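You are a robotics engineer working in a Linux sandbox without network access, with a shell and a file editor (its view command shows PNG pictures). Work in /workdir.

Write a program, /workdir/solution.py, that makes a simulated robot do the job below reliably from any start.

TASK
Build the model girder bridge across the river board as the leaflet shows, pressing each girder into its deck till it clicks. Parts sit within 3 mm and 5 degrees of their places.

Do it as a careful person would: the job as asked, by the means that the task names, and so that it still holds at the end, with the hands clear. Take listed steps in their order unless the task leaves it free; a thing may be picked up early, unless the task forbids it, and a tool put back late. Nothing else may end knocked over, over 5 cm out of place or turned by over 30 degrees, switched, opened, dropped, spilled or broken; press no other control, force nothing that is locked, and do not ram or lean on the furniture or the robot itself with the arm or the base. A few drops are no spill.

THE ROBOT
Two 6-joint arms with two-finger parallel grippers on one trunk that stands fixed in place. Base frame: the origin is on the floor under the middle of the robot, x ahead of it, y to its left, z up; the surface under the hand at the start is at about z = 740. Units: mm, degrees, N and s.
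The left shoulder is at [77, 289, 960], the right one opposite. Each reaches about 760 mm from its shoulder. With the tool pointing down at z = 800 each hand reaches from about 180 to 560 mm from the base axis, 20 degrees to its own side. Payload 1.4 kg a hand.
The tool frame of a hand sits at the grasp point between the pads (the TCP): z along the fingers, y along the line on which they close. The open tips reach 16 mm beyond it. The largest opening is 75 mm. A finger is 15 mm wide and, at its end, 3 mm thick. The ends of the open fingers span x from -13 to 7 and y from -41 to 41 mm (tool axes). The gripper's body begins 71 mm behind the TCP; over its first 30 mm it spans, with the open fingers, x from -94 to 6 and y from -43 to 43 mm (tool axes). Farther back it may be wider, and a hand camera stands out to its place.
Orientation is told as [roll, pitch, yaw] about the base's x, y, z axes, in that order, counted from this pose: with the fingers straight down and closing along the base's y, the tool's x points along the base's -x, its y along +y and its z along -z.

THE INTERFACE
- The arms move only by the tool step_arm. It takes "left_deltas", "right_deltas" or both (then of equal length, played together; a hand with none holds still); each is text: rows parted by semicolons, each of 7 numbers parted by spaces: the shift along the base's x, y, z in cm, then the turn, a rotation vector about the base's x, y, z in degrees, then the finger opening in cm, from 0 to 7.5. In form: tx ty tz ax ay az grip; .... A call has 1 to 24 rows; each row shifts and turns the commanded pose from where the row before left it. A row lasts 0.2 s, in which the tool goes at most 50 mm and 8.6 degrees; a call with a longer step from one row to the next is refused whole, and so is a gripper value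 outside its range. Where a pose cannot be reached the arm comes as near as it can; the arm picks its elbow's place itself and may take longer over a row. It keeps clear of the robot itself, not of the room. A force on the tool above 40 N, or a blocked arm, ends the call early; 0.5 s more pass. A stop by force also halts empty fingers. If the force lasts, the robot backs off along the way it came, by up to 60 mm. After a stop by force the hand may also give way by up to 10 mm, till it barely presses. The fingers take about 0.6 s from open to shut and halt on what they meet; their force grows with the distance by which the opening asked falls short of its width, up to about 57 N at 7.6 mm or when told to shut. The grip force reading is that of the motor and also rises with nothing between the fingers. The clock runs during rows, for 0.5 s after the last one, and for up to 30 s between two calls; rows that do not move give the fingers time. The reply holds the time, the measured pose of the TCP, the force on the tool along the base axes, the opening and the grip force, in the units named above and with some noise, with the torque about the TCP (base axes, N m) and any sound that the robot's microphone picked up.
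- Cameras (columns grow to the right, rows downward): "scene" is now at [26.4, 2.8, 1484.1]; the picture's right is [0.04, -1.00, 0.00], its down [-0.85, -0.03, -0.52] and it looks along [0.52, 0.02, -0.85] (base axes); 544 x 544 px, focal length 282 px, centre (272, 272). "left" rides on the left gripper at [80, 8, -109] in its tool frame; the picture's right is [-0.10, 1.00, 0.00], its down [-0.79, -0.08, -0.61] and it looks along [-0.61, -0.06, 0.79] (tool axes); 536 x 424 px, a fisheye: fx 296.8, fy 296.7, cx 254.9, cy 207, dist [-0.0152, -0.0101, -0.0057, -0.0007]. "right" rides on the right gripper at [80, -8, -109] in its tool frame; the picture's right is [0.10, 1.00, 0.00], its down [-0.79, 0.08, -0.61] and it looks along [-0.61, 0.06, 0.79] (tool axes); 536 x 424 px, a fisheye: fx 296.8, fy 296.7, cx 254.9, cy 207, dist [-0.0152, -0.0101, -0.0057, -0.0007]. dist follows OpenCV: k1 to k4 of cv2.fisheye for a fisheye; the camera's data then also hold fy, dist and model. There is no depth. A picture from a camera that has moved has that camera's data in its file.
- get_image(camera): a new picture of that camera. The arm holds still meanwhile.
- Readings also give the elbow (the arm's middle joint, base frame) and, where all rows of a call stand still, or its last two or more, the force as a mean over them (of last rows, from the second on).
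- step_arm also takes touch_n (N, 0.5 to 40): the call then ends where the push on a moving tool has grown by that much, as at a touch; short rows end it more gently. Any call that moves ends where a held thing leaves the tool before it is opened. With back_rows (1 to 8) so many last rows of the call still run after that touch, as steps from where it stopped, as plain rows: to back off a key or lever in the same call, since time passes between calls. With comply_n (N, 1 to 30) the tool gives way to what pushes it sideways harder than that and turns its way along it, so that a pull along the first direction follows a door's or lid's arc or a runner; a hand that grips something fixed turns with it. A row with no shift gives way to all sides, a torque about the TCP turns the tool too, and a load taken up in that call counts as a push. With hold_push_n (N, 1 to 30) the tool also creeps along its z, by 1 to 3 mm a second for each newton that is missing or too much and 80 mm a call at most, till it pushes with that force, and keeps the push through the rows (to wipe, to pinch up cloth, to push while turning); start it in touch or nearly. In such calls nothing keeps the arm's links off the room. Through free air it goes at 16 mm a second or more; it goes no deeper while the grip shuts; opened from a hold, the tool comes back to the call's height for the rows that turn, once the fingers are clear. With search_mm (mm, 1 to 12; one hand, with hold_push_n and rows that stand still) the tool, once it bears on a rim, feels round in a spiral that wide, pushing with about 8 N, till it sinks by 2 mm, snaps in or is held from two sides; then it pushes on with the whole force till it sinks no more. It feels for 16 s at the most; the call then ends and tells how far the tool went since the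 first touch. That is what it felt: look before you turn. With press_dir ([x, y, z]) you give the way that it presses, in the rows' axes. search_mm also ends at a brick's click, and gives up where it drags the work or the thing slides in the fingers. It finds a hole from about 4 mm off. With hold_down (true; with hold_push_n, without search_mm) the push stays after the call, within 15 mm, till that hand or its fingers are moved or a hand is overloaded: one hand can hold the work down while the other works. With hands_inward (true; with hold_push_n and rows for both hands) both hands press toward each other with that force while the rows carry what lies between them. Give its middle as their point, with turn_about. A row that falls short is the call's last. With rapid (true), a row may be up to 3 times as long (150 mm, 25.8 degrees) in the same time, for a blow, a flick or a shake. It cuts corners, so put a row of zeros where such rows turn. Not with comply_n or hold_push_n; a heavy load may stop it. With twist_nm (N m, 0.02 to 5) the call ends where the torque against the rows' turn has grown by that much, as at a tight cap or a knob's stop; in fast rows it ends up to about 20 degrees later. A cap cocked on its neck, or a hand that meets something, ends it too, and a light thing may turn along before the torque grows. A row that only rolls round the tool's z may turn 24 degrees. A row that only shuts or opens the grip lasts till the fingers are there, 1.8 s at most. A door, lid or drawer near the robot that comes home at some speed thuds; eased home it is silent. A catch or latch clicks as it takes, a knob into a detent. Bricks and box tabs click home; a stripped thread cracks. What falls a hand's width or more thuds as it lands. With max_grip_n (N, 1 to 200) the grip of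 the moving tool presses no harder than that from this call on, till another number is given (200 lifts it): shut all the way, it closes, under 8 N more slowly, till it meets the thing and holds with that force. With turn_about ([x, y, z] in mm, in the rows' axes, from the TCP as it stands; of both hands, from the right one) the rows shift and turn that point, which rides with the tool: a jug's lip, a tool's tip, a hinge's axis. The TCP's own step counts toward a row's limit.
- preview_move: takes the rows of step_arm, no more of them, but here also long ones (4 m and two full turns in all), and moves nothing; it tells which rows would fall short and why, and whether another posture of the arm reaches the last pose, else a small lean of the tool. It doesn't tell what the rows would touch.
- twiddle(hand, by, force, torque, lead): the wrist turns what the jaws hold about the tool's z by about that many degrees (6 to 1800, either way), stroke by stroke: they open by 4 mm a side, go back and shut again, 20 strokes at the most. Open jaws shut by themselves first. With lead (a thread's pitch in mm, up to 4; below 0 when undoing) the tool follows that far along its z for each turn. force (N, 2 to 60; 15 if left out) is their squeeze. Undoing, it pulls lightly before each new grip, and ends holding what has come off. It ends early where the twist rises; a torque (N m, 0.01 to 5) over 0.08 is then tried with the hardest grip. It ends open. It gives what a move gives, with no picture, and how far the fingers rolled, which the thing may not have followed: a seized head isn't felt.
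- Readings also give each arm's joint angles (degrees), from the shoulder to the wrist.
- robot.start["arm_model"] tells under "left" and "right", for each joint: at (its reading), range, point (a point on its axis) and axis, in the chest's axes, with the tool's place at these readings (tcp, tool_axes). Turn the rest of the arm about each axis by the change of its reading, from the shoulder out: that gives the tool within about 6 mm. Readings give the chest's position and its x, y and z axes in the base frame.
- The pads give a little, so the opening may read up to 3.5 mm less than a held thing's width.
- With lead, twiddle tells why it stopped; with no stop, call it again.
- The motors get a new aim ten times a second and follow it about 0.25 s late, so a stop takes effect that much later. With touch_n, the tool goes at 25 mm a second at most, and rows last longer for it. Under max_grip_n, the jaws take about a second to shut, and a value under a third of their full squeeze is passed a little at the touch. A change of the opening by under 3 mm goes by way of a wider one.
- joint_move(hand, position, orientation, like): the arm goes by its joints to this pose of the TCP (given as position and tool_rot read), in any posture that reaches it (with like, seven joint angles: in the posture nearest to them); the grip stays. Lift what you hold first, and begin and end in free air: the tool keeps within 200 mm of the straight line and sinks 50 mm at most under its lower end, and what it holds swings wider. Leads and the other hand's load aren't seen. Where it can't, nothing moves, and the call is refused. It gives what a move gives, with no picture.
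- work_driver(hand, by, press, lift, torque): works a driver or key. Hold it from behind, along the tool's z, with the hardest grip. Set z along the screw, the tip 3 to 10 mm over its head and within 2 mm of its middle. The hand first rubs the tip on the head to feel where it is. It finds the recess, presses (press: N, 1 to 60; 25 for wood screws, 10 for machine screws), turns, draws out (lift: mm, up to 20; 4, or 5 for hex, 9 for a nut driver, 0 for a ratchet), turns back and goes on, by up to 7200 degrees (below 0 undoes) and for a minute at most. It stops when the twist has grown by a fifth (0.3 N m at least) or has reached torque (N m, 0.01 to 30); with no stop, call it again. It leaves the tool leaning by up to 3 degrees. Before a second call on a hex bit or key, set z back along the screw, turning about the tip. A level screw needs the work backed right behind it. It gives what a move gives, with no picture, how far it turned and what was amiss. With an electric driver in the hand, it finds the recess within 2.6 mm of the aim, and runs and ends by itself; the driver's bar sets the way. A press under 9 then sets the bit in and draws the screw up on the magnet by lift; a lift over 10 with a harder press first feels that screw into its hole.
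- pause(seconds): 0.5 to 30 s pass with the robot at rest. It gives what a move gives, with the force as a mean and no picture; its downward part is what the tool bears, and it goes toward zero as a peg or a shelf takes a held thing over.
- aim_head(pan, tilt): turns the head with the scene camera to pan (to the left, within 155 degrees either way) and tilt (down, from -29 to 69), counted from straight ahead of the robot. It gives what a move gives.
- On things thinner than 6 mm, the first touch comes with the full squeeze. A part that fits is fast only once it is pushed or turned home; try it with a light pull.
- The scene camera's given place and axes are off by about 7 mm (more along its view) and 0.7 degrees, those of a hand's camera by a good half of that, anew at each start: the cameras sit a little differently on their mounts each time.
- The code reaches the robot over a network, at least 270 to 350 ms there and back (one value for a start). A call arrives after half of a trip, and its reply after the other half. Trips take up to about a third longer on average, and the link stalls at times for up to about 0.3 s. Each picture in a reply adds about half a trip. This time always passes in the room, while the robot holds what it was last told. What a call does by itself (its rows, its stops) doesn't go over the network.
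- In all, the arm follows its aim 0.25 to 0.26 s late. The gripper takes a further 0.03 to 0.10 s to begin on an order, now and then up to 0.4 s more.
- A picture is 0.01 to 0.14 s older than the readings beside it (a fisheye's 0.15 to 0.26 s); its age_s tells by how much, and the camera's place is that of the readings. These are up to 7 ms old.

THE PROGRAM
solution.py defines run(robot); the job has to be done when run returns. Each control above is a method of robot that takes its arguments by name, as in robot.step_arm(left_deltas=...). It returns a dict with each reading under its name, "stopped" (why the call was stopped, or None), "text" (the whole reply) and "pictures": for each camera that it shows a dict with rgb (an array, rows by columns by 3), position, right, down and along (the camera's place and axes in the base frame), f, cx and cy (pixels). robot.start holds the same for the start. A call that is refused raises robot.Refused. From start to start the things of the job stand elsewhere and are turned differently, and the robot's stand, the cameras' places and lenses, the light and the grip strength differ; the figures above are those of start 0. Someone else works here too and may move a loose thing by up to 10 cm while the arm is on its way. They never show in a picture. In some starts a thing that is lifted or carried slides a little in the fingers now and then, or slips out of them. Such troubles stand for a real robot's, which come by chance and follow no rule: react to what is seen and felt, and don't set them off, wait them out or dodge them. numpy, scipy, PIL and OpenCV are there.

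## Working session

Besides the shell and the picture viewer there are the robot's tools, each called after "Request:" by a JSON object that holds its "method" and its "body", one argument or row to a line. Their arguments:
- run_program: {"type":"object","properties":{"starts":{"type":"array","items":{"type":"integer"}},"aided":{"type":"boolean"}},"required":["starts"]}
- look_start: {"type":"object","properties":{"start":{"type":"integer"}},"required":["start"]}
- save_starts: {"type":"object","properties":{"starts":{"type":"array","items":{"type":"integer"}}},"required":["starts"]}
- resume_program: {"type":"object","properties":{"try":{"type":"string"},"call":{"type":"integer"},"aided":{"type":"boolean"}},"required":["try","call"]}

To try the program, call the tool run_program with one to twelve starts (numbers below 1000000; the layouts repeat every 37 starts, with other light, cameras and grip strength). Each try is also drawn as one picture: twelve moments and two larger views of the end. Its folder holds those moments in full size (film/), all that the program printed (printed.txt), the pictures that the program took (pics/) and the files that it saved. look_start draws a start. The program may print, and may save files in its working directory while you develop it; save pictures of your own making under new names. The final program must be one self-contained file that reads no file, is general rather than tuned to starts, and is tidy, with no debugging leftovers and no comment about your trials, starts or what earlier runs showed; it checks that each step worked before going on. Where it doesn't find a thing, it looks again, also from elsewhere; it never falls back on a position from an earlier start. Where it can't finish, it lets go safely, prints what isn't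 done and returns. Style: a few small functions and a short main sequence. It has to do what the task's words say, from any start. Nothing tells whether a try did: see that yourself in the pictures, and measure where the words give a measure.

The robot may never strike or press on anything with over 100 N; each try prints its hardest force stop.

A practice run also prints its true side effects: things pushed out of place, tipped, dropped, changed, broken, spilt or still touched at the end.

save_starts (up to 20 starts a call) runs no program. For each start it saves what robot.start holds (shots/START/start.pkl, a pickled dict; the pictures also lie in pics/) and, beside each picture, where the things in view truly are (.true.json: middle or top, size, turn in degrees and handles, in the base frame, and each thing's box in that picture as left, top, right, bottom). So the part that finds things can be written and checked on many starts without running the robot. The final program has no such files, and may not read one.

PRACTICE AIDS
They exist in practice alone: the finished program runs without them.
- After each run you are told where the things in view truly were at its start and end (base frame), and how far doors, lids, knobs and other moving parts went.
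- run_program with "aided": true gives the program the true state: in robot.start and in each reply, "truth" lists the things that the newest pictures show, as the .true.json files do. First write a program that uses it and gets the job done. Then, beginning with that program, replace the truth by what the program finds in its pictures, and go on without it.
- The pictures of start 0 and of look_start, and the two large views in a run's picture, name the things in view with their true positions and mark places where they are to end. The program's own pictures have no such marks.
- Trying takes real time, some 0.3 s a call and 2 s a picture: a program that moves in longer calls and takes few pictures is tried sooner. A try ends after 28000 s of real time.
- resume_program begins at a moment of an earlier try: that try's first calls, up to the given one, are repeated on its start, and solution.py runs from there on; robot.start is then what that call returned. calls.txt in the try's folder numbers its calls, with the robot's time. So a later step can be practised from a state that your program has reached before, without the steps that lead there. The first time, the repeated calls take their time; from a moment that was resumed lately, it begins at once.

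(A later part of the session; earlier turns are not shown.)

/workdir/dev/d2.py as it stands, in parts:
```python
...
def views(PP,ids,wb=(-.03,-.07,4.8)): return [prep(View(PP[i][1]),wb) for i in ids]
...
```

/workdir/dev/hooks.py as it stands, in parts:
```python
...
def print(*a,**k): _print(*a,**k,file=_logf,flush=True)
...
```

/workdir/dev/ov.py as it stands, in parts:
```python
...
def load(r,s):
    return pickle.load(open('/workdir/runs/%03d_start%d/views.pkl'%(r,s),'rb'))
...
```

Request:
{"method": "run_program", "body": {
  "starts": [69,70,71,72,62,73,43,50],
  "aided": true
}}

```text
start 69: the program ran to its end; ended at 957 s after 500 calls; force stops 0; side effects: none; picture: runs/030_start69/film.png
truly, at the start (base frame, mm): river board middle [600.0, -66.0, 755.0], turned -87.0 degrees; stone abutment middle [664.0, 323.0, 773.0], turned -115.0 degrees; stone abutment middle [534.0, 303.0, 779.0], turned 175.0 degrees; pointed pier footing middle [475.0, 270.0, 760.0], turned 0.0 degrees; stone pier middle [682.0, 224.0, 762.0], turned 13.0 degrees; top bracing middle [342.0, -145.0, 757.0], turned -90.0 degrees; top bracing middle [342.0, 5.0, 757.0], turned -90.0 degrees; bridge deck middle [428.0, -178.0, 760.0], turned -90.0 degrees; bridge deck middle [358.0, 177.0, 753.0], turned 58.0 degrees; lattice girder middle [431.0, -469.0, 787.0], turned -93.0 degrees; lattice girder middle [481.0, -471.0, 787.0], turned -93.0 degrees; lattice girder middle [531.0, -473.0, 787.0], turned -93.0 degrees; lattice girder middle [580.0, -476.0, 787.0], turned -93.0 degrees; deck board middle [385.0, -70.0, 746.0], turned -90.0 degrees; masonry board middle [495.0, 270.0, 743.0], turned -90.0 degrees; girder board middle [506.0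, -472.0, 750.0], turned -93.0 degrees
truly, at the end (base frame, mm): river board middle [528.0, -64.0, 755.0], turned -89.0 degrees; stone abutment middle [530.0, -246.0, 793.0], turned -89.0 degrees; stone abutment middle [526.0, 118.0, 793.0], turned 91.0 degrees; pointed pier footing middle [528.0, -64.0, 774.0], turned 90.0 degrees; stone pier middle [528.0, -64.0, 802.0], turned -90.0 degrees; top bracing middle [318.0, -147.0, 757.0], turned -88.0 degrees; top bracing middle [314.0, 4.0, 757.0], turned -89.0 degrees; bridge deck middle [413.0, -182.0, 760.0], turned -93.0 degrees; bridge deck middle [527.0, 27.0, 823.0], turned -90.0 degrees; lattice girder middle [431.0, -469.0, 787.0], turned -93.0 degrees; lattice girder middle [481.0, -471.0, 787.0], turned -93.0 degrees; lattice girder middle [531.0, -473.0, 787.0], turned -93.0 degrees; lattice girder middle [580.0, -476.0, 787.0], turned -93.0 degrees; deck board middle [355.0, -71.0, 746.0], turned -88.0 degrees; girder board middle [506.0, -472.0, 750.0], turned -93.0 degrees; masonry board middle [495.0, 270.0, 743.0], turned -90.0 degrees
troubles 10 seated 5
ENDED Abort('too many troubles')
calls 500 t 956.6 cpu 261

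start 70: the program ran to its end; ended at 885 s after 448 calls; force stops 0; side effects: none; picture: runs/030_start70/film.png
truly, at the start (base frame, mm): river board middle [564.0, -19.0, 755.0], turned -91.0 degrees; stone abutment middle [616.0, 360.0, 779.0], turned 127.0 degrees; stone abutment middle [572.0, 455.0, 777.0], turned -44.0 degrees; pointed pier footing middle [355.0, 307.0, 759.0], turned 98.0 degrees; stone pier middle [365.0, 401.0, 766.0], turned 124.0 degrees; top bracing middle [342.0, -95.0, 757.0], turned -90.0 degrees; top bracing middle [342.0, 55.0, 757.0], turned -90.0 degrees; bridge deck middle [326.0, -260.0, 752.0], turned 70.0 degrees; bridge deck middle [428.0, 88.0, 760.0], turned -90.0 degrees; lattice girder middle [453.0, -412.0, 787.0], turned -82.0 degrees; lattice girder middle [503.0, -405.0, 787.0], turned -82.0 degrees; lattice girder middle [552.0, -399.0, 787.0], turned -82.0 degrees; lattice girder middle [602.0, -392.0, 787.0], turned -82.0 degrees; deck board middle [385.0, -20.0, 746.0], turned -90.0 degrees; girder board middle [528.0, -402.0, 750.0], turned -82.0 degrees; masonry board middle [504.0, 353.0, 743.0], turned -96.0 degrees
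truly, at the end (base frame, mm): river board middle [533.0, -18.0, 755.0], turned -90.0 degrees; stone abutment middle [533.0, 164.0, 793.0], turned 90.0 degrees; stone abutment middle [533.0, -200.0, 793.0], turned -90.0 degrees; pointed pier footing middle [533.0, -18.0, 774.0], turned 90.0 degrees; stone pier middle [533.0, -18.0, 802.0], turned 90.0 degrees; top bracing middle [326.0, -95.0, 757.0], turned -90.0 degrees; top bracing middle [325.0, 55.0, 757.0], turned -90.0 degrees; bridge deck middle [431.0, -66.0, 761.0], turned 86.0 degrees; bridge deck middle [534.0, -109.0, 823.0], turned -90.0 degrees; lattice girder middle [453.0, -412.0, 787.0], turned -82.0 degrees; lattice girder middle [503.0, -405.0, 787.0], turned -82.0 degrees; lattice girder middle [552.0, -399.0, 787.0], turned -82.0 degrees; lattice girder middle [602.0, -392.0, 787.0], turned -82.0 degrees; deck board middle [366.0, -20.0, 746.0], turned -90.0 degrees; masonry board middle [509.0, 351.0, 743.0], turned -95.0 degrees; girder board middle [528.0, -402.0, 750.0], turned -82.0 degrees
troubles 9 seated 5
ENDED Abort('too many troubles')
calls 448 t 884.5 cpu 215

start 71: the program ran to its end; ended at 1947 s after 976 calls; force stops 0; side effects: none; picture: runs/030_start71/film.png
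truly, at the start (base frame, mm): river board middle [604.0, 79.0, 755.0], turned -87.0 degrees; stone abutment middle [573.0, 371.0, 779.0], turned -145.0 degrees; stone abutment middle [689.0, 456.0, 773.0], turned 59.0 degrees; pointed pier footing middle [479.0, 530.0, 758.0], turned 5.0 degrees; stone pier middle [317.0, 392.0, 762.0], turned 8.0 degrees; top bracing middle [366.0, 5.0, 757.0], turned -88.0 degrees; top bracing middle [361.0, 154.0, 757.0], turned -88.0 degrees; bridge deck middle [453.0, -25.0, 760.0], turned -88.0 degrees; bridge deck middle [448.0, 251.0, 759.0], turned -85.0 degrees; lattice girder middle [442.0, -323.0, 787.0], turned -93.0 degrees; lattice girder middle [492.0, -325.0, 787.0], turned -93.0 degrees; lattice girder middle [542.0, -327.0, 787.0], turned -93.0 degrees; lattice girder middle [592.0, -330.0, 787.0], turned -93.0 degrees; deck board middle [407.0, 81.0, 746.0], turned -88.0 degrees; masonry board middle [492.0, 418.0, 743.0], turned -91.0 degrees; girder board middle [517.0, -326.0, 750.0], turned -93.0 degrees
truly, at the end (base frame, mm): river board middle [575.0, 79.0, 755.0], turned -88.0 degrees; stone abutment middle [581.0, -103.0, 793.0], turned -88.0 degrees; stone abutment middle [569.0, 260.0, 793.0], turned 92.0 degrees; pointed pier footing middle [575.0, 78.0, 774.0], turned -88.0 degrees; stone pier middle [575.0, 78.0, 802.0], turned -87.0 degrees; top bracing middle [578.0, -13.0, 896.0], turned -88.0 degrees; top bracing middle [571.0, 169.0, 896.0], turned -88.0 degrees; bridge deck middle [571.0, 170.0, 823.0], turned -88.0 degrees; bridge deck middle [578.0, -13.0, 823.0], turned -88.0 degrees; lattice girder middle [595.0, 170.0, 859.0], turned 92.0 degrees; lattice girder middle [601.0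, -13.0, 859.0], turned 92.0 degrees; lattice girder middle [548.0, 169.0, 859.0], turned 92.0 degrees; lattice girder middle [554.0, -14.0, 859.0], turned -88.0 degrees; masonry board middle [492.0, 418.0, 743.0], turned -91.0 degrees; girder board middle [489.0, -328.0, 750.0], turned -93.0 degrees; deck board middle [383.0, 81.0, 746.0], turned -88.0 degrees
troubles 6 seated 12
calls 976 t 1946.7 cpu 439

start 72: the program ran to its end; ended at 1678 s after 833 calls; force stops 0; side effects: none; picture: runs/030_start72/film.png
truly, at the start (base frame, mm): river board middle [594.0, -20.0, 755.0], turned -92.0 degrees; stone abutment middle [593.0, 330.0, 779.0], turned 123.0 degrees; stone abutment middle [532.0, 445.0, 773.0], turned -131.0 degrees; pointed pier footing middle [400.0, 424.0, 759.0], turned -69.0 degrees; stone pier middle [402.0, 268.0, 768.0], turned 155.0 degrees; top bracing middle [354.0, -95.0, 757.0], turned -89.0 degrees; top bracing middle [351.0, 55.0, 757.0], turned -89.0 degrees; bridge deck middle [441.0, -126.0, 760.0], turned -89.0 degrees; bridge deck middle [437.0, 90.0, 760.0], turned -89.0 degrees; lattice girder middle [433.0, -392.0, 787.0], turned -96.0 degrees; lattice girder middle [483.0, -397.0, 787.0], turned -96.0 degrees; lattice girder middle [533.0, -401.0, 787.0], turned -96.0 degrees; lattice girder middle [583.0, -406.0, 787.0], turned -96.0 degrees; deck board middle [396.0, -19.0, 746.0], turned -89.0 degrees; girder board middle [508.0, -399.0, 750.0], turned -96.0 degrees; masonry board middle [499.0, 321.0, 743.0], turned -94.0 degrees
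truly, at the end (base frame, mm): river board middle [555.0, -19.0, 755.0], turned -91.0 degrees; stone abutment middle [558.0, 162.0, 793.0], turned 90.0 degrees; stone abutment middle [554.0, -202.0, 793.0], turned -91.0 degrees; pointed pier footing middle [556.0, -20.0, 774.0], turned -91.0 degrees; stone pier middle [556.0, -20.0, 802.0], turned 89.0 degrees; top bracing middle [556.0, -112.0, 896.0], turned -91.0 degrees; top bracing middle [557.0, 72.0, 896.0], turned -90.0 degrees; bridge deck middle [555.0, -112.0, 823.0], turned -91.0 degrees; bridge deck middle [557.0, 72.0, 823.0], turned -91.0 degrees; lattice girder middle [579.0, -112.0, 859.0], turned 89.0 degrees; lattice girder middle [532.0, -112.0, 859.0], turned 89.0 degrees; lattice girder middle [581.0, 72.0, 859.0], turned 89.0 degrees; lattice girder middle [534.0, 72.0, 859.0], turned 90.0 degrees; girder board middle [469.0, -400.0, 750.0], turned -95.0 degrees; masonry board middle [499.0, 321.0, 743.0], turned -94.0 degrees
troubles 6 seated 12
calls 833 t 1678.1 cpu 363

start 62: the program ran to its end; ended at 1299 s after 631 calls; force stops 0; side effects: none; picture: runs/030_start62/film.png
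truly, at the start (base frame, mm): river board middle [581.0, 78.0, 755.0], turned -92.0 degrees; stone abutment middle [677.0, 363.0, 773.0], turned 82.0 degrees; stone abutment middle [402.0, 500.0, 778.0], turned -12.0 degrees; pointed pier footing middle [556.0, 423.0, 760.0], turned -29.0 degrees; stone pier middle [328.0, 350.0, 762.0], turned -24.0 degrees; top bracing middle [342.0, 5.0, 757.0], turned -90.0 degrees; top bracing middle [342.0, 155.0, 757.0], turned -90.0 degrees; bridge deck middle [428.0, -28.0, 760.0], turned -90.0 degrees; bridge deck middle [428.0, 188.0, 760.0], turned -90.0 degrees; lattice girder middle [456.0, -296.0, 787.0], turned -100.0 degrees; lattice girder middle [505.0, -305.0, 787.0], turned -100.0 degrees; lattice girder middle [555.0, -314.0, 787.0], turned -100.0 degrees; lattice girder middle [604.0, -323.0, 787.0], turned -100.0 degrees; deck board middle [385.0, 80.0, 746.0], turned -90.0 degrees; masonry board middle [498.0, 412.0, 743.0], turned -89.0 degrees; girder board middle [530.0, -310.0, 750.0], turned -100.0 degrees
truly, at the end (base frame, mm): river board middle [532.0, 78.0, 755.0], turned -90.0 degrees; stone abutment middle [533.0, 260.0, 793.0], turned 90.0 degrees; stone abutment middle [531.0, -104.0, 793.0], turned -90.0 degrees; pointed pier footing middle [532.0, 78.0, 774.0], turned -91.0 degrees; stone pier middle [532.0, 78.0, 802.0], turned -91.0 degrees; top bracing middle [318.0, 7.0, 757.0], turned -91.0 degrees; top bracing middle [322.0, 158.0, 757.0], turned -92.0 degrees; bridge deck middle [531.0, -14.0, 823.0], turned -91.0 degrees; bridge deck middle [532.0, 171.0, 823.0], turned 90.0 degrees; lattice girder middle [556.0, 171.0, 859.0], turned -90.0 degrees; lattice girder middle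 [627.0, -125.0, 755.0], turned -92.0 degrees; lattice girder middle [555.0, -14.0, 859.0], turned -91.0 degrees; lattice girder middle [509.0, 171.0, 859.0], turned -90.0 degrees; girder board middle [485.0, -313.0, 750.0], turned -100.0 degrees; bridge leaflet middle [818.0, -13.0, 873.0], turned -98.0 degrees; masonry board middle [498.0, 412.0, 743.0], turned -89.0 degrees
troubles 11 seated 9
ENDED Abort('too many troubles')
calls 631 t 1298.3 cpu 383

start 73: the program ran to its end; ended at 1446 s after 708 calls; force stops 0; side effects: none; picture: runs/030_start73/film.png
truly, at the start (base frame, mm): river board middle [531.0, 134.0, 755.0], turned -91.0 degrees; stone abutment middle [458.0, 601.0, 773.0], turned -52.0 degrees; stone abutment middle [593.0, 547.0, 776.0], turned -42.0 degrees; pointed pier footing middle [340.0, 383.0, 759.0], turned 82.0 degrees; stone pier middle [362.0, 548.0, 768.0], turned 43.0 degrees; top bracing middle [292.0, 55.0, 757.0], turned -90.0 degrees; top bracing middle [292.0, 205.0, 757.0], turned -90.0 degrees; bridge deck middle [385.0, -22.0, 759.0], turned 81.0 degrees; bridge deck middle [378.0, 238.0, 760.0], turned -90.0 degrees; lattice girder middle [386.0, -251.0, 787.0], turned -107.0 degrees; lattice girder middle [434.0, -266.0, 787.0], turned -107.0 degrees; lattice girder middle [482.0, -280.0, 787.0], turned -107.0 degrees; lattice girder middle [530.0, -295.0, 787.0], turned -107.0 degrees; deck board middle [335.0, 130.0, 746.0], turned -90.0 degrees; girder board middle [458.0, -273.0, 750.0], turned -107.0 degrees; masonry board middle [445.0, 470.0, 743.0], turned -90.0 degrees
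truly, at the end (base frame, mm): river board middle [524.0, 131.0, 755.0], turned -91.0 degrees; stone abutment middle [522.0, -51.0, 793.0], turned -91.0 degrees; stone abutment middle [526.0, 313.0, 793.0], turned 89.0 degrees; pointed pier footing middle [524.0, 131.0, 774.0], turned 89.0 degrees; stone pier middle [524.0, 131.0, 802.0], turned 88.0 degrees; top bracing middle [524.0, 38.0, 896.0], turned 89.0 degrees; top bracing middle [526.0, 222.0, 896.0], turned -90.0 degrees; bridge deck middle [524.0, 39.0, 823.0], turned 89.0 degrees; bridge deck middle [526.0, 222.0, 823.0], turned 90.0 degrees; lattice girder middle [502.0, 223.0, 859.0], turned 89.0 degrees; lattice girder middle [500.0, 39.0, 859.0], turned -91.0 degrees; lattice girder middle [547.0, 39.0, 859.0], turned -91.0 degrees; lattice girder middle [549.0, 222.0, 859.0], turned -91.0 degrees; masonry board middle [445.0, 470.0, 743.0], turned -90.0 degrees; girder board middle [454.0, -272.0, 750.0], turned -107.0 degrees; deck board middle [335.0, 130.0, 746.0], turned -90.0 degrees
troubles 4 seated 12
calls 708 t 1445.4 cpu 354

start 43: the program ran to its end; ended at 1418 s after 687 calls; force stops 1, the hardest at 46 N; side effects: bridge girder2 is still touched; picture: runs/030_start43/film.png
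truly, at the start (base frame, mm): river board middle [570.0, 80.0, 755.0], turned -90.0 degrees; stone abutment middle [507.0, 456.0, 779.0], turned 88.0 degrees; stone abutment middle [676.0, 568.0, 773.0], turned -76.0 degrees; pointed pier footing middle [359.0, 538.0, 754.0], turned -99.0 degrees; stone pier middle [385.0, 376.0, 768.0], turned 175.0 degrees; top bracing middle [342.0, 5.0, 757.0], turned -90.0 degrees; top bracing middle [342.0, 155.0, 757.0], turned -90.0 degrees; bridge deck middle [428.0, -28.0, 760.0], turned -90.0 degrees; bridge deck middle [428.0, 188.0, 760.0], turned -90.0 degrees; lattice girder middle [453.0, -330.0, 787.0], turned -71.0 degrees; lattice girder middle [501.0, -314.0, 787.0], turned -71.0 degrees; lattice girder middle [548.0, -298.0, 787.0], turned -71.0 degrees; lattice girder middle [596.0, -282.0, 787.0], turned -71.0 degrees; deck board middle [385.0, 80.0, 746.0], turned -90.0 degrees; girder board middle [524.0, -306.0, 750.0], turned -71.0 degrees; masonry board middle [495.0, 414.0, 743.0], turned -93.0 degrees
truly, at the end (base frame, mm): river board middle [536.0, 78.0, 755.0], turned -89.0 degrees; stone abutment middle [533.0, 260.0, 793.0], turned 91.0 degrees; stone abutment middle [539.0, -104.0, 793.0], turned -88.0 degrees; pointed pier footing middle [536.0, 77.0, 774.0], turned -89.0 degrees; stone pier middle [536.0, 77.0, 802.0], turned 91.0 degrees; top bracing middle [322.0, 7.0, 757.0], turned -90.0 degrees; top bracing middle [324.0, 155.0, 757.0], turned -90.0 degrees; bridge deck middle [538.0, -15.0, 823.0], turned -89.0 degrees; bridge deck middle [535.0, 169.0, 823.0], turned 91.0 degrees; lattice girder middle [638.0, -11.0, 755.0], turned 100.0 degrees; lattice girder middle [606.0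, 27.0, 1082.0], turned 105.0 degrees; lattice girder middle [559.0, 170.0, 859.0], turned 91.0 degrees; lattice girder middle [512.0, 169.0, 859.0], turned 91.0 degrees; bridge leaflet middle [798.0, 166.0, 873.0], turned -97.0 degrees; masonry board middle [495.0, 414.0, 743.0], turned -93.0 degrees; deck board middle [364.0, 80.0, 746.0], turned -90.0 degrees
troubles 11 seated 9
ENDED Abort('too many troubles')
calls 687 t 1417.8 cpu 304

start 50: the program ran to its end; ended at 774 s after 375 calls; force stops 0; side effects: none; picture: runs/030_start50/film.png
truly, at the start (base frame, mm): river board middle [501.0, -14.0, 755.0], turned -90.0 degrees; stone abutment middle [293.0, 438.0, 773.0], turned 68.0 degrees; stone abutment middle [476.0, 437.0, 776.0], turned 5.0 degrees; pointed pier footing middle [463.0, 283.0, 760.0], turned -115.0 degrees; stone pier middle [589.0, 339.0, 762.0], turned 139.0 degrees; top bracing middle [242.0, -95.0, 757.0], turned -90.0 degrees; top bracing middle [242.0, 55.0, 757.0], turned -90.0 degrees; bridge deck middle [328.0, -128.0, 760.0], turned -90.0 degrees; bridge deck middle [267.0, 263.0, 753.0], turned -118.0 degrees; lattice girder middle [348.0, -391.0, 787.0], turned -87.0 degrees; lattice girder middle [398.0, -388.0, 787.0], turned -87.0 degrees; lattice girder middle [448.0, -386.0, 787.0], turned -87.0 degrees; lattice girder middle [498.0, -383.0, 787.0], turned -87.0 degrees; masonry board middle [395.0, 320.0, 743.0], turned -90.0 degrees; deck board middle [285.0, -20.0, 746.0], turned -90.0 degrees; girder board middle [423.0, -387.0, 750.0], turned -87.0 degrees
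truly, at the end (base frame, mm): river board middle [501.0, -14.0, 755.0], turned -90.0 degrees; stone abutment middle [501.0, 168.0, 793.0], turned 90.0 degrees; stone abutment middle [501.0, -196.0, 793.0], turned -90.0 degrees; pointed pier footing middle [501.0, -14.0, 774.0], turned -90.0 degrees; stone pier middle [501.0, -14.0, 802.0], turned 90.0 degrees; top bracing middle [242.0, -95.0, 757.0], turned -90.0 degrees; top bracing middle [242.0, 55.0, 757.0], turned -90.0 degrees; bridge deck middle [502.0, -106.0, 823.0], turned -90.0 degrees; bridge deck middle [388.0, 104.0, 749.0], turned 95.0 degrees; lattice girder middle [348.0, -391.0, 787.0], turned -87.0 degrees; lattice girder middle [398.0, -388.0, 787.0], turned -87.0 degrees; lattice girder middle [448.0, -386.0, 787.0], turned -87.0 degrees; lattice girder middle [498.0, -383.0, 787.0], turned -87.0 degrees; deck board middle [285.0, -20.0, 746.0], turned -90.0 degrees; masonry board middle [395.0, 320.0, 743.0], turned -90.0 degrees; girder board middle [423.0, -387.0, 750.0], turned -87.0 degrees
troubles 8 seated 5
ENDED Abort('too many troubles')
calls 375 t 773.5 cpu 203
```

```bash
cd /workdir; for s in 69 70 50; do echo "=========== $s"; grep -n 'STOP\|FORCED\|Trying\|LOST\|Stopped\|TRUTH\|take ' runs/030_start$s/log.txt | tail -42 | cut -c1-150; done
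```

```text
=========== 69
23:  take river board right 12 12.1 [-22 0 32.5] [-0.9 0 -0.5] [0.5 0 -0.9]
117:  take abutment left 173 14.9 [22 0 42] [-0.7 0.3 -0.6] [0.6 -0.3 -0.8]
142:  take abutment right 103 0.1 [0 0 42] [-0.8 -0.4 -0.5] [0.4 0.2 -0.9]
152:   FORCED 206 abutment at [542.3 -85.4 879.8] row 3 12 w 0.1
153:Trying again: forced drop.
154:   TRUTH [([528.0, -23.0, 793.0], -64.0, 0), ([534.0, 303.0, 779.0], 176.0, 0)]
161:   TRUTH [([528.0, -23.0, 793.0], -64.0, 0), ([534.0, 303.0, 779.0], 176.0, 0)]
163:  take abutment left 104 2.9 [0 0 42] [-0.1 -0.9 -0.4] [0 0.4 -0.9]
190:Trying again: the footing cannot be reached.
191:   TRUTH [([475.0, 270.0, 760.0], 0.0, 0)]
198:   TRUTH [([475.0, 270.0, 760.0], 0.0, 0)]
200:  take abutment right 103 6.1 [0 0 42] [-0.8 -0.4 -0.5] [0.5 0.2 -0.9]
237:  take footing left 166 13.5 [20 0 15] [0 0.9 -0.5] [0 -0.5 -0.9]
264:  take pier left 385 28.5 [0 -8.7 48.5] [-0.7 0.2 -0.6] [0.6 -0.2 -0.8]
289:  take pier right 103 0.5 [0 0 25] [-0.4 -0.7 -0.5] [0.3 0.4 -0.9]
316:  take deck right 87 2.2 [0 -15 12.5] [0 0.9 0.5] [0 0.5 -0.9]
325:   FORCED 406 deck at [530.4 -161.9 858.1] row 5 7 w 0.0
326:Trying again: forced drop.
327:   TRUTH [([413.0, -182.0, 760.0], -93.0, 180), ([346.0, 178.0, 753.0], 50.0, 0)]
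331:   TRUTH [([413.0, -182.0, 760.0], -93.0, 180), ([346.0, 178.0, 753.0], 50.0, 0)]
339:  take deck left 87 6.4 [0 -15 12.5] [0.6 0.7 0.5] [0.3 0.4 -0.9]
369:Trying again: the deck cannot be reached.
370:   TRUTH [([413.0, -182.0, 760.0], -93.0, 180), ([527.0, 27.0, 823.0], -90.0, 0)]
378:   TRUTH [([413.0, -182.0, 760.0], -93.0, 180), ([527.0, 27.0, 823.0], -90.0, 0)]
380:Trying again: the deck cannot be reached.
381:   TRUTH [([413.0, -182.0, 760.0], -93.0, 180), ([527.0, 27.0, 823.0], -90.0, 0)]
388:   TRUTH [([413.0, -182.0, 760.0], -93.0, 180), ([527.0, 27.0, 823.0], -90.0, 0)]
390:Trying again: the deck cannot be reached.
391:   TRUTH [([413.0, -182.0, 760.0], -93.0, 180), ([527.0, 27.0, 823.0], -90.0, 0)]
398:   TRUTH [([413.0, -182.0, 760.0], -93.0, 180), ([527.0, 27.0, 823.0], -90.0, 0)]
400:Trying again: the deck cannot be reached.
401:   TRUTH [([413.0, -182.0, 760.0], -93.0, 180), ([527.0, 27.0, 823.0], -90.0, 0)]
408:   TRUTH [([413.0, -182.0, 760.0], -93.0, 180), ([527.0, 27.0, 823.0], -90.0, 0)]
410:Trying again: the deck cannot be reached.
411:   TRUTH [([413.0, -182.0, 760.0], -93.0, 180), ([527.0, 27.0, 823.0], -90.0, 0)]
418:   TRUTH [([413.0, -182.0, 760.0], -93.0, 180), ([527.0, 27.0, 823.0], -90.0, 0)]
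420:Trying again: the deck cannot be reached.
421:   TRUTH [([413.0, -182.0, 760.0], -93.0, 180), ([527.0, 27.0, 823.0], -90.0, 0)]
428:   TRUTH [([413.0, -182.0, 760.0], -93.0, 180), ([527.0, 27.0, 823.0], -90.0, 0)]
430:Trying again: the deck cannot be reached.
431:   TRUTH [([413.0, -182.0, 760.0], -93.0, 180), ([527.0, 27.0, 823.0], -90.0, 0)]
=========== 70
23:  take river board right 134 11.3 [-22 0 32.5] [0.7 -0.4 0.6] [0.6 -0.3 -0.8]
28:Trying again: the right hand bears on something.
29:   TRUTH [([564.0, -19.0, 755.0], -91.0, 0)]
33:   TRUTH [([564.0, -19.0, 755.0], -91.0, 0)]
34:  take river board right 12 11.9 [-22 0 32.5] [-0.9 0 -0.5] [0.5 0 -0.9]
127:  take abutment left 103 10.9 [0 0 42] [-0.6 -0.7 -0.4] [0.3 0.3 -0.9]
152:  take abutment right 103 0.8 [0 0 42] [-0.7 -0.4 -0.5] [0.4 0.2 -0.9]
179:  take abutment left 102 0.3 [0 0 42] [-0.7 -0.5 -0.5] [0.4 0.3 -0.9]
206:  take footing left 165 16.6 [20 0 15] [-0.8 -0.1 -0.5] [0.5 0.1 -0.8]
216:   FORCED 273 footing at [502.7 195.6 876.1] row 6 18 w 0.0
217:Trying again: forced drop.
218:   TRUTH [([474.0, 243.0, 754.0], 102.0, 0)]
226:   TRUTH [([474.0, 243.0, 754.0], 102.0, 0)]
228:  take footing left 163 23.6 [20 0 15] [-0.8 -0.2 -0.6] [0.6 0.1 -0.8]
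254:  take pier left 102 5.8 [0 0 25] [-0.7 -0.5 -0.6] [0.5 0.3 -0.8]
280:  take deck right 76 2.6 [0 -15 12.5] [0 -0.9 -0.3] [0 0.3 -0.9]
310:  take deck left 187 9.6 [0 55 12.5] [0.2 0.8 -0.6] [-0.2 -0.6 -0.8]
320:   FORCED 401 deck at [503.3 -28.4 900.7] row 9 17 w 0.3
321:Trying again: forced drop.
322:   TRUTH [([431.0, -66.0, 761.0], 86.0, 176), ([534.0, -109.0, 823.0], -90.0, 0)]
326:   TRUTH [([431.0, -66.0, 761.0], 86.0, 176), ([534.0, -109.0, 823.0], -90.0, 0)]
335:Trying again: the deck cannot be reached.
336:   TRUTH [([431.0, -66.0, 761.0], 86.0, 176), ([534.0, -109.0, 823.0], -90.0, 0)]
343:   TRUTH [([431.0, -66.0, 761.0], 86.0, 176), ([534.0, -109.0, 823.0], -90.0, 0)]
345:Trying again: the deck cannot be reached.
346:   TRUTH [([431.0, -66.0, 761.0], 86.0, 176), ([534.0, -109.0, 823.0], -90.0, 0)]
353:   TRUTH [([431.0, -66.0, 761.0], 86.0, 176), ([534.0, -109.0, 823.0], -90.0, 0)]
355:Trying again: the deck cannot be reached.
356:   TRUTH [([431.0, -66.0, 761.0], 86.0, 176), ([534.0, -109.0, 823.0], -90.0, 0)]
363:   TRUTH [([431.0, -66.0, 761.0], 86.0, 176), ([534.0, -109.0, 823.0], -90.0, 0)]
365:Trying again: the deck cannot be reached.
366:   TRUTH [([431.0, -66.0, 761.0], 86.0, 176), ([534.0, -109.0, 823.0], -90.0, 0)]
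373:   TRUTH [([431.0, -66.0, 761.0], 86.0, 176), ([534.0, -109.0, 823.0], -90.0, 0)]
375:Trying again: the deck cannot be reached.
376:   TRUTH [([431.0, -66.0, 761.0], 86.0, 176), ([534.0, -109.0, 823.0], -90.0, 0)]
383:   TRUTH [([431.0, -66.0, 761.0], 86.0, 176), ([534.0, -109.0, 823.0], -90.0, 0)]
385:Trying again: the deck cannot be reached.
386:   TRUTH [([431.0, -66.0, 761.0], 86.0, 176), ([534.0, -109.0, 823.0], -90.0, 0)]
=========== 50
88:  take abutment left 103 10.4 [0 0 42] [0.1 -0.9 -0.4] [0 0.4 -0.9]
113:  take abutment right 103 0.2 [0 0 42] [-0.8 -0.4 -0.5] [0.4 0.2 -0.9]
140:  take abutment left 104 0.1 [0 0 42] [-0.9 0.3 -0.3] [0.3 -0.1 -0.9]
167:  take footing left 98 3.6 [0 0 15] [-0.9 0.4 -0.3] [0.3 -0.2 -0.9]
176:   FORCED 203 footing at [527.7 72.2 893] row 7 14 w 0.0
177:Trying again: forced drop.
178:   TRUTH [([514.0, 18.0, 774.0], -81.0, 0)]
185:   TRUTH [([514.0, 18.0, 774.0], -81.0, 0)]
187:  take footing right 29 4.5 [-20 0 15] [-0.9 -0.1 -0.3] [0.3 0.1 -0.9]
214:  take pier left 32 1.7 [-18 0 25] [-0.6 -0.7 -0.4] [0.2 0.3 -0.9]
241:  take deck right 76 1.1 [0 -15 12.5] [0 -0.9 -0.3] [0 0.3 -0.9]
271:  take deck left 134 2.7 [0 15 12.5] [-0.4 -0.8 -0.3] [0.2 0.3 -0.9]
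281:   FORCED 330 deck at [468.3 128.3 907.2] row 20 32 w 0.0
282:Trying again: forced drop.
283:   TRUTH [([502.0, -106.0, 823.0], -90.0, 0), ([388.0, 104.0, 749.0], 95.0, 167)]
287:   TRUTH [([502.0, -106.0, 823.0], -90.0, 0), ([388.0, 104.0, 749.0], 95.0, 167)]
295:Trying again: the deck cannot be reached.
296:   TRUTH [([502.0, -106.0, 823.0], -90.0, 0), ([388.0, 104.0, 749.0], 95.0, 167)]
303:   TRUTH [([502.0, -106.0, 823.0], -90.0, 0), ([388.0, 104.0, 749.0], 95.0, 167)]
305:Trying again: the deck cannot be reached.
306:   TRUTH [([502.0, -106.0, 823.0], -90.0, 0), ([388.0, 104.0, 749.0], 95.0, 167)]
313:   TRUTH [([502.0, -106.0, 823.0], -90.0, 0), ([388.0, 104.0, 749.0], 95.0, 167)]
315:Trying again: the deck cannot be reached.
316:   TRUTH [([502.0, -106.0, 823.0], -90.0, 0), ([388.0, 104.0, 749.0], 95.0, 167)]
323:   TRUTH [([502.0, -106.0, 823.0], -90.0, 0), ([388.0, 104.0, 749.0], 95.0, 167)]
325:Trying again: the deck cannot be reached.
326:   TRUTH [([502.0, -106.0, 823.0], -90.0, 0), ([388.0, 104.0, 749.0], 95.0, 167)]
333:   TRUTH [([502.0, -106.0, 823.0], -90.0, 0), ([388.0, 104.0, 749.0], 95.0, 167)]
335:Trying again: the deck cannot be reached.
336:   TRUTH [([502.0, -106.0, 823.0], -90.0, 0), ([388.0, 104.0, 749.0], 95.0, 167)]
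343:   TRUTH [([502.0, -106.0, 823.0], -90.0, 0), ([388.0, 104.0, 749.0], 95.0, 167)]
345:Trying again: the deck cannot be reached.
346:   TRUTH [([502.0, -106.0, 823.0], -90.0, 0), ([388.0, 104.0, 749.0], 95.0, 167)]
```

```bash
cd /workdir && for s in 62 43; do echo "=========== $s"; grep -n 'STOP\|FORCED\|Trying\|LOST\|Stopped\|TRUTH\|take \|TEXT' runs/030_start$s/log.txt | sed -n '/FORCED.*girder/,$p' | awk '!/TRUTH/ || !seen[substr($0,index($0,"TRUTH"))]++' | cut -c1-190; done; for s in 71 72 73; do echo "=========== $s"; grep -n 'STOP\|FORCED\|Trying\|LOST\|Stopped\|TRUTH' runs/030_start$s/log.txt | awk '!/TRUTH/ || !seen[substr($0,index($0,"TRUTH"))]++' | grep -v 'forced drop'| cut -c1-190; done; for s in 62 43; do grep -A2 'FORCED' runs/030_start$s/log.txt | grep -v 'forced drop' | head -6 | cut -c1-150; done
```

```text
=========== 62
395:   FORCED 472 girder at [563.3 -105.7 924.2] row 7 14 w 0.1
396:Trying again: forced drop.
397:   TRUTH [([557.0, 169.0, 859.0], -91.0, 0), ([626.0, -125.0, 755.0], -92.0, 109), ([555.0, -314.0, 787.0], -100.0, 0), ([604.0, -323.0, 787.0], -100.0, 0)]
407:  take girder right 111 5.8 [0 0 67] [-0.1 -0.6 -0.8] [0.2 0.8 -0.6]
436:   TEXT 516 ['heard: snap']
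442:  take rack right 46 1.2 [-25 0 20] [-0.2 -1 0] [0 0 -1]
462:  take girder right 157 19.1 [0 24 67] [-0.1 -0.5 -0.9] [0.2 0.9 -0.5]
502:   TEXT 585 ['heard: snap']
509:Trying again: the girder cannot be reached.
510:   TRUTH [([556.0, 171.0, 859.0], -90.0, 0), ([627.0, -125.0, 755.0], -92.0, 109), ([555.0, -14.0, 859.0], -91.0, 0), ([509.0, 171.0, 859.0], -90.0, 0)]
520:Trying again: the girder cannot be reached.
530:Trying again: the girder cannot be reached.
540:Trying again: the girder cannot be reached.
550:Trying again: the girder cannot be reached.
560:Trying again: the girder cannot be reached.
570:Trying again: the girder cannot be reached.
=========== 43
331:   FORCED 412 girder at [383.4 -2.8 892.3] row 20 22 w 0.2
332:Trying again: forced drop.
333:   TRUTH [([453.0, -330.0, 787.0], -71.0, 0), ([355.0, 16.0, 763.0], 89.0, 77), ([548.0, -298.0, 787.0], -71.0, 0), ([596.0, -282.0, 787.0], -71.0, 0)]
343:  take girder right 228 3.8 [0 47 67] [0.2 -0.5 0.9] [0.3 -0.8 -0.5]
369:   TEXT 457 ['heard: snap']
376:  take girder right 258 13.1 [0 -26 67.5] [-0.1 -1 -0.2] [-0.2 0.2 -1]
382:Trying again: the right hand bears on something.
383:   TRUTH [([562.0, -13.0, 859.0], 91.0, 0), ([355.0, 16.0, 762.0], 89.0, 77), ([548.0, -298.0, 787.0], -71.0, 0), ([596.0, -282.0, 787.0], -71.0, 0)]
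391:   TRUTH [([562.0, -13.0, 859.0], 91.0, 0), ([360.0, 15.0, 762.0], 89.0, 78), ([548.0, -298.0, 787.0], -71.0, 0), ([596.0, -282.0, 787.0], -71.0, 0)]
393:  take girder right 210 24.3 [0 47 67] [-0.2 0.7 -0.6] [0.2 -0.6 -0.8]
408:  take girder left 109 5.4 [0 0 67] [0 0.5 -0.9] [0 -0.9 -0.5]
435:   TEXT 536 ['heard: snap']
441:  take rack right 45 1.2 [-25 0 20] [-0.3 0.9 -0.2] [0.1 -0.2 -1]
461:  take girder right 352 19.9 [0 62 47] [-0.3 0.9 -0.3] [0.1 -0.3 -0.9]
475:  take girder left 62 3.0 [0 -24 67] [0 0.5 -0.9] [0 -0.9 -0.5]
502:   TEXT 624 ['heard: snap']
509:  take girder right 274 36.7 [0 26 67.5] [-0.1 -0.9 -0.5] [-0.2 0.5 -0.8]
522:   TEXT 659 ['heard: pop']
523:Trying again: the right hand bears on something.
524:   TRUTH [([579.0, -12.0, 857.0], 91.0, 25), ([532.0, 20.0, 847.0], -49.0, 76), ([561.0, 171.0, 859.0], 92.0, 1), ([514.0, 170.0, 860.0], 92.0, 1)]
525:   TRUTH [([585.0, -12.0, 856.0], 91.0, 36), ([533.0, 15.0, 850.0], -42.0, 86), ([559.0, 171.0, 859.0], 91.0, 0), ([512.0, 170.0, 859.0], 91.0, 0)]
529:Trying again: a place is out of sight.
530:   TRUTH [([638.0, -11.0, 755.0], 100.0, 107), ([605.0, 25.0, 1077.0], 104.0, 116), ([559.0, 171.0, 859.0], 91.0, 0), ([512.0, 170.0, 859.0], 91.0, 0)]
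531:   TRUTH [([638.0, -11.0, 755.0], 100.0, 107), ([602.0, 24.0, 1117.0], 105.0, 114), ([559.0, 171.0, 859.0], 91.0, 0), ([512.0, 170.0, 859.0], 91.0, 0)]
534:Trying again: a place is out of sight.
535:   TRUTH [([638.0, -11.0, 755.0], 100.0, 107), ([601.0, 24.0, 1104.0], 105.0, 114), ([559.0, 171.0, 859.0], 91.0, 0), ([512.0, 170.0, 859.0], 91.0, 0)]
536:   TRUTH [([638.0, -11.0, 755.0], 100.0, 107), ([602.0, 24.0, 1122.0], 105.0, 114), ([559.0, 171.0, 859.0], 91.0, 0), ([512.0, 170.0, 859.0], 91.0, 0)]
539:Trying again: a place is out of sight.
540:   TRUTH [([638.0, -11.0, 755.0], 100.0, 107), ([597.0, 23.0, 1099.0], 105.0, 114), ([559.0, 171.0, 859.0], 91.0, 0), ([512.0, 170.0, 859.0], 91.0, 0)]
541:   TRUTH [([638.0, -11.0, 755.0], 100.0, 107), ([602.0, 24.0, 1121.0], 105.0, 115), ([559.0, 171.0, 859.0], 91.0, 0), ([512.0, 170.0, 859.0], 91.0, 0)]
544:Trying again: a place is out of sight.
545:   TRUTH [([638.0, -11.0, 755.0], 100.0, 107), ([597.0, 21.0, 1103.0], 105.0, 113), ([559.0, 171.0, 859.0], 91.0, 0), ([512.0, 170.0, 859.0], 91.0, 0)]
546:   STOP 683 stopped in row 16 (right hand): the force on the tool passed its limit at 46 N (the readings are from after the stop); the commanded pose is now the measured one
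547:   TEXT 683 ['the right forearm leant on something, up to 7 N']
548:Trying again: the right arm was stopped in row 16 (right hand): the force on the tool passed its limit at 46 N (the readings are from after the stop); the commanded pose is now the measu
549:   TRUTH [([638.0, -11.0, 755.0], 100.0, 107), ([681.0, -64.0, 907.0], 90.0, 158), ([559.0, 170.0, 859.0], 91.0, 0), ([512.0, 169.0, 859.0], 91.0, 0)]
550:   TRUTH [([638.0, -11.0, 755.0], 100.0, 107), ([691.0, -59.0, 890.0], 90.0, 166), ([559.0, 170.0, 859.0], 91.0, 0), ([512.0, 169.0, 859.0], 91.0, 0)]
553:Trying again: a place is out of sight.
554:   TRUTH [([638.0, -11.0, 755.0], 100.0, 107), ([604.0, 27.0, 1082.0], 105.0, 117), ([559.0, 170.0, 859.0], 91.0, 0), ([512.0, 169.0, 859.0], 91.0, 0)]
=========== 71
148:   FORCED 192 abutment at [563.4 -89.3 851] row 1 4 w 0.0
150:   TRUTH [([540.0, -19.0, 793.0], -88.0, 0), ([689.0, 456.0, 773.0], 59.0, 0)]
164:Trying again: the abutment is not where it was.
165:   TRUTH [([540.0, -19.0, 793.0], -88.0, 0), ([764.0, 446.0, 773.0], 58.0, 0)]
354:   FORCED 421 deck at [482.6 26 874] row 2 11 w 0.0
356:   TRUTH [([446.0, -13.0, 760.0], -86.0, 0), ([559.0, -14.0, 823.0], -88.0, 0)]
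500:   FORCED 580 girder at [408.5 0.8 888.1] row 1 1 w 0.0
502:   TRUTH [([575.0, 171.0, 859.0], 93.0, 0), ([366.0, 14.0, 763.0], -91.0, 90), ([539.0, -327.0, 787.0], -93.0, 0), ([589.0, -330.0, 787.0], -93.0, 0)]
518:Trying again: the right hand bears on something.
519:   TRUTH [([575.0, 171.0, 859.0], 93.0, 0), ([369.0, 25.0, 769.0], -92.0, 91), ([539.0, -327.0, 787.0], -93.0, 0), ([589.0, -330.0, 787.0], -93.0, 0)]
527:   TRUTH [([575.0, 171.0, 859.0], 93.0, 0), ([370.0, 23.0, 763.0], -91.0, 90), ([539.0, -327.0, 787.0], -93.0, 0), ([589.0, -330.0, 787.0], -93.0, 0)]
722:   FORCED 838 bracing at [523 19.5 937.7] row 6 13 w 0.2
724:   TRUTH [([447.0, 29.0, 754.0], -91.0, 173), ([551.0, 169.0, 896.0], -88.0, 0)]
=========== 72
187:   FORCED 231 footing at [569.7 -3.2 834.2] row 17 22 w 0.0
189:   TRUTH [([573.0, 35.0, 774.0], -89.0, 0)]
294:   FORCED 362 deck at [448.8 73.2 837.5] row 1 7 w 0.0
296:   TRUTH [([555.0, -111.0, 823.0], -91.0, 0), ([417.0, 89.0, 760.0], -91.0, 0)]
347:   FORCED 426 girder at [420.4 -17.4 921.3] row 20 27 w 0.0
349:   TRUTH [([434.0, -392.0, 787.0], -96.0, 0), ([444.0, -39.0, 760.0], 79.0, 85), ([533.0, -401.0, 787.0], -96.0, 0), ([583.0, -406.0, 787.0], -96.0, 0)]
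512:Trying again: the left hand bears on something.
513:   TRUTH [([579.0, -112.0, 859.0], 89.0, 0), ([444.0, -39.0, 760.0], 79.0, 85), ([581.0, 73.0, 859.0], 89.0, 0), ([534.0, 73.0, 858.0], 90.0, 0)]
521:   TRUTH [([579.0, -112.0, 859.0], 89.0, 0), ([444.0, -39.0, 760.0], 79.0, 85), ([581.0, 72.0, 859.0], 89.0, 0), ([534.0, 73.0, 859.0], 90.0, 0)]
527:Trying again: the left hand bears on something.
528:   TRUTH [([579.0, -112.0, 859.0], 89.0, 0), ([444.0, -39.0, 760.0], 79.0, 85), ([581.0, 71.0, 859.0], 89.0, 0), ([534.0, 72.0, 858.0], 90.0, 0)]
536:   TRUTH [([579.0, -112.0, 859.0], 89.0, 0), ([444.0, -39.0, 760.0], 79.0, 85), ([581.0, 72.0, 859.0], 89.0, 0), ([534.0, 72.0, 859.0], 90.0, 0)]
634:   FORCED 758 bracing at [546.3 -116 938.4] row 9 12 w 0.0
636:   TRUTH [([495.0, -104.0, 763.0], -92.0, 178), ([557.0, 72.0, 896.0], -90.0, 0)]
=========== 73
132:   FORCED 170 abutment at [516.7 229 844.5] row 20 25 w 0.2
134:   TRUTH [([522.0, -50.0, 793.0], -91.0, 0), ([511.0, 254.0, 793.0], -174.0, 0)]
240:   FORCED 286 deck at [526 28.8 876.8] row 5 8 w 0.1
242:   TRUTH [([490.0, 24.0, 803.0], 76.0, 22), ([378.0, 238.0, 760.0], -90.0, 0)]
423:   FORCED 479 girder at [482.8 69.6 918.9] row 11 22 w 0.0
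425:   TRUTH [([430.0, 36.0, 760.0], -99.0, 97), ([430.0, -265.0, 787.0], -107.0, 0), ([547.0, 39.0, 859.0], -91.0, 0), ([550.0, 224.0, 859.0], -91.0, 0)]
568:   FORCED 626 bracing at [494.1 8.2 942.3] row 20 32 w 0.2
570:   TRUTH [([422.0, 18.0, 761.0], 84.0, 173), ([526.0, 222.0, 896.0], -90.0, 0)]
   FORCED 154 abutment at [603.1 93.4 878.1] row 16 28 w 0.0
   TRUTH [([677.0, 363.0, 773.0], 82.0, 0), ([598.0, 133.0, 793.0], -116.0, 0)]
--
   FORCED 308 deck at [501.3 -8.6 885.5] row 3 8 w 0.0
   TRUTH [([433.0, -18.0, 765.0], -98.0, 7), ([409.0, 188.0, 760.0], -92.0, 0)]
--
   FORCED 163 abutment at [566.9 209.3 889.8] row 15 30 w 0.0
   TRUTH [([507.0, 456.0, 779.0], 88.0, 0), ([635.0, 275.0, 785.0], -106.0, 20)]
--
   FORCED 342 deck at [478.5 153.9 876.5] row 20 36 w 0.0
   TRUTH [([538.0, -13.0, 823.0], -89.0, 0), ([475.0, 163.0, 767.0], 34.0, 0)]
--
```

```bash
cd /workdir && python - <<'E'
import pickle
for s in 71,72,73:
    V=pickle.load(open(f'runs/030_start{s}/views.pkl','rb'))
    print(s,[(t['centre'],t['tilt']) for t in V[-1]['truth'] if 'bracing' in t['name']])
E
sed -n 722,790p runs/030_start71/log.txt | grep 'bracing' | cut -c1-200 | head -24; ls runs/030_start71/pics | tail -42 | grep png | tr '\n' ' '
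```

```text
71 [([578.0, -13.0, 896.0], 180), ([571.0, 169.0, 896.0], 0)]
72 [([556.0, -112.0, 896.0], 180), ([557.0, 72.0, 896.0], 0)]
73 [([524.0, 38.0, 896.0], 180), ([526.0, 222.0, 896.0], 0)]
   FORCED 838 bracing at [523 19.5 937.7] row 6 13 w 0.2
  #849 bracing NO 0.08/-79 0.08/-78 0.09/-84 0.00/-6 0.00/-6 0.00/-6 0.00/-6 0.00/-6 0.00/-6 0.00/-6 0.00/-6 0.00/-6 0.00/-6 0.00/-6 0.00/-6 0.00/-6 0.00/-6 d[0 0 0 0 0 0] err
== install bracing [0 0 75] call 849 t 1701.3 cpu 383
  #852 bracing ok 0.00/-6 0.73/96 0.73/96 0.72/94 0.73/96 0.20/-75 0.18/-90 0.72/95 0.72/95 0.73/96 0.27/-51 0.74/93 0.74/91 0.74/92 0.24/-58 d[-77 53.4 -219.3 -2.6 6 -2.6] err[2 2.7 -1 -0.9]
  #857 bracing ok 0.72/106 0.72/106 0.72/105 0.72/106 0.72/106 0.72/106 0.27/-58 0.72/106 0.72/106 0.17/-102 0.26/-57 0.72/96 0.72/96 0.72/96 0.27/-51 d[0.3 -1.2 -0.6 -0.7 -0.4 -0.2] err[2.2 0.9 -1.6 
  take bracing right 218 18.4 [0 0 11] [-0.8 0 -0.6] [0.6 -0.1 -0.8]
  #863 bracing ok 0.64/58 0.65/59 0.64/58 0.64/58 0.64/57 0.64/58 0.64/58 0.23/-44 0.64/56 0.64/58 0.65/59 0.64/58 0.16/-104 0.60/40 0.60/40 0.34/-26 0.17/-87 d[-0.7 1.1 1.8 0.3 0.2 0.1] err[1.9 1.1 -
  #865 bracing ok 0.63/67 0.63/67 0.63/67 d[0.9 -2 0.1 -0.1 0.1 -0.2] err[1.9 1 -1.1 -1.2]
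  #867 bracing ok 0.62/52 0.62/52 0.62/52 d[0.1 0.5 0.8 0.2 0 0] err[1.9 1 -1 -1.2]
  #871 bracing ok 0.47/32 0.47/32 0.46/30 d[0.2 1.5 0.6 0.3 0.3 0.4] err[2.3 1.8 0.4 -0.6]
  #876 bracing ok 0.61/38 0.61/38 0.62/38 d[0.5 0 -0.4 0 0.1 0.2] err[2.8 0.2 -0.1 -0.2]
  #878 bracing ok 0.57/29 0.57/29 0.58/30 d[0 0 -0.1 0 0 0.1] err[2.9 0.4 -0.3 0.1]
  #879 bracing ok 0.61/51 0.62/52 0.60/51 d[0 0 0 -0.1 -0.1 -0.1] err[2.9 0.5 -0.3 0]
  #884 bracing ok 0.56/14 0.56/14 0.58/15 d[0 -0.2 0.2 0 0 0] err[2.4 0.9 -0.4 0.2]
  #889 bracing ok 0.61/19 0.61/18 0.62/19 d[0.1 0 0 0 0.1 0] err[2.1 1.4 0 0.3]
933_right.png 937_right.png 942_left.png 944_left.png 945_right.png 950_left.png 955_left.png 960_right.png 963_right.png 966_right.png 968_right.png 972_right.png 974_right.png 976_right.png 978_right.png 987_left.png 990_left.png 992_left.png 994_left.png 997_left.png 999_left.png 
```

```bash
cd /workdir && python - <<'E'
import pickle,cv2,numpy as np
V={v['no']:v for v in pickle.load(open('runs/030_start71/views.pkl','rb'))}
print([ (n,[f[0] for f in v['fits']]) for n,v in V.items() if n>815 and n<868])
def im(n): return cv2.imdecode(V[n]['picture']['rgb'],1)[...,::-1]
ns=[n for n in V if 820<n<836][-4:-2]+[863,865]
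out=[cv2.resize(im(n)[0:300,80:440],None,fx=2.4,fy=2.4,interpolation=cv2.INTER_CUBIC) for n in ns]
print(ns)
cv2.imwrite('v/a.png',np.vstack([np.hstack(out[:2]),np.hstack(out[2:])]))
E
```

```text
[(820, ['river board', 'deck', 'bracing']), (825, ['bracing']), (828, ['bracing']), (830, ['bracing']), (834, ['bracing']), (849, ['river board', 'bracing']), (852, ['river board', 'bracing']), (857, ['river board', 'bracing']), (863, ['bracing']), (865, ['bracing']), (867, ['bracing'])]
[825, 828, 863, 865]
```

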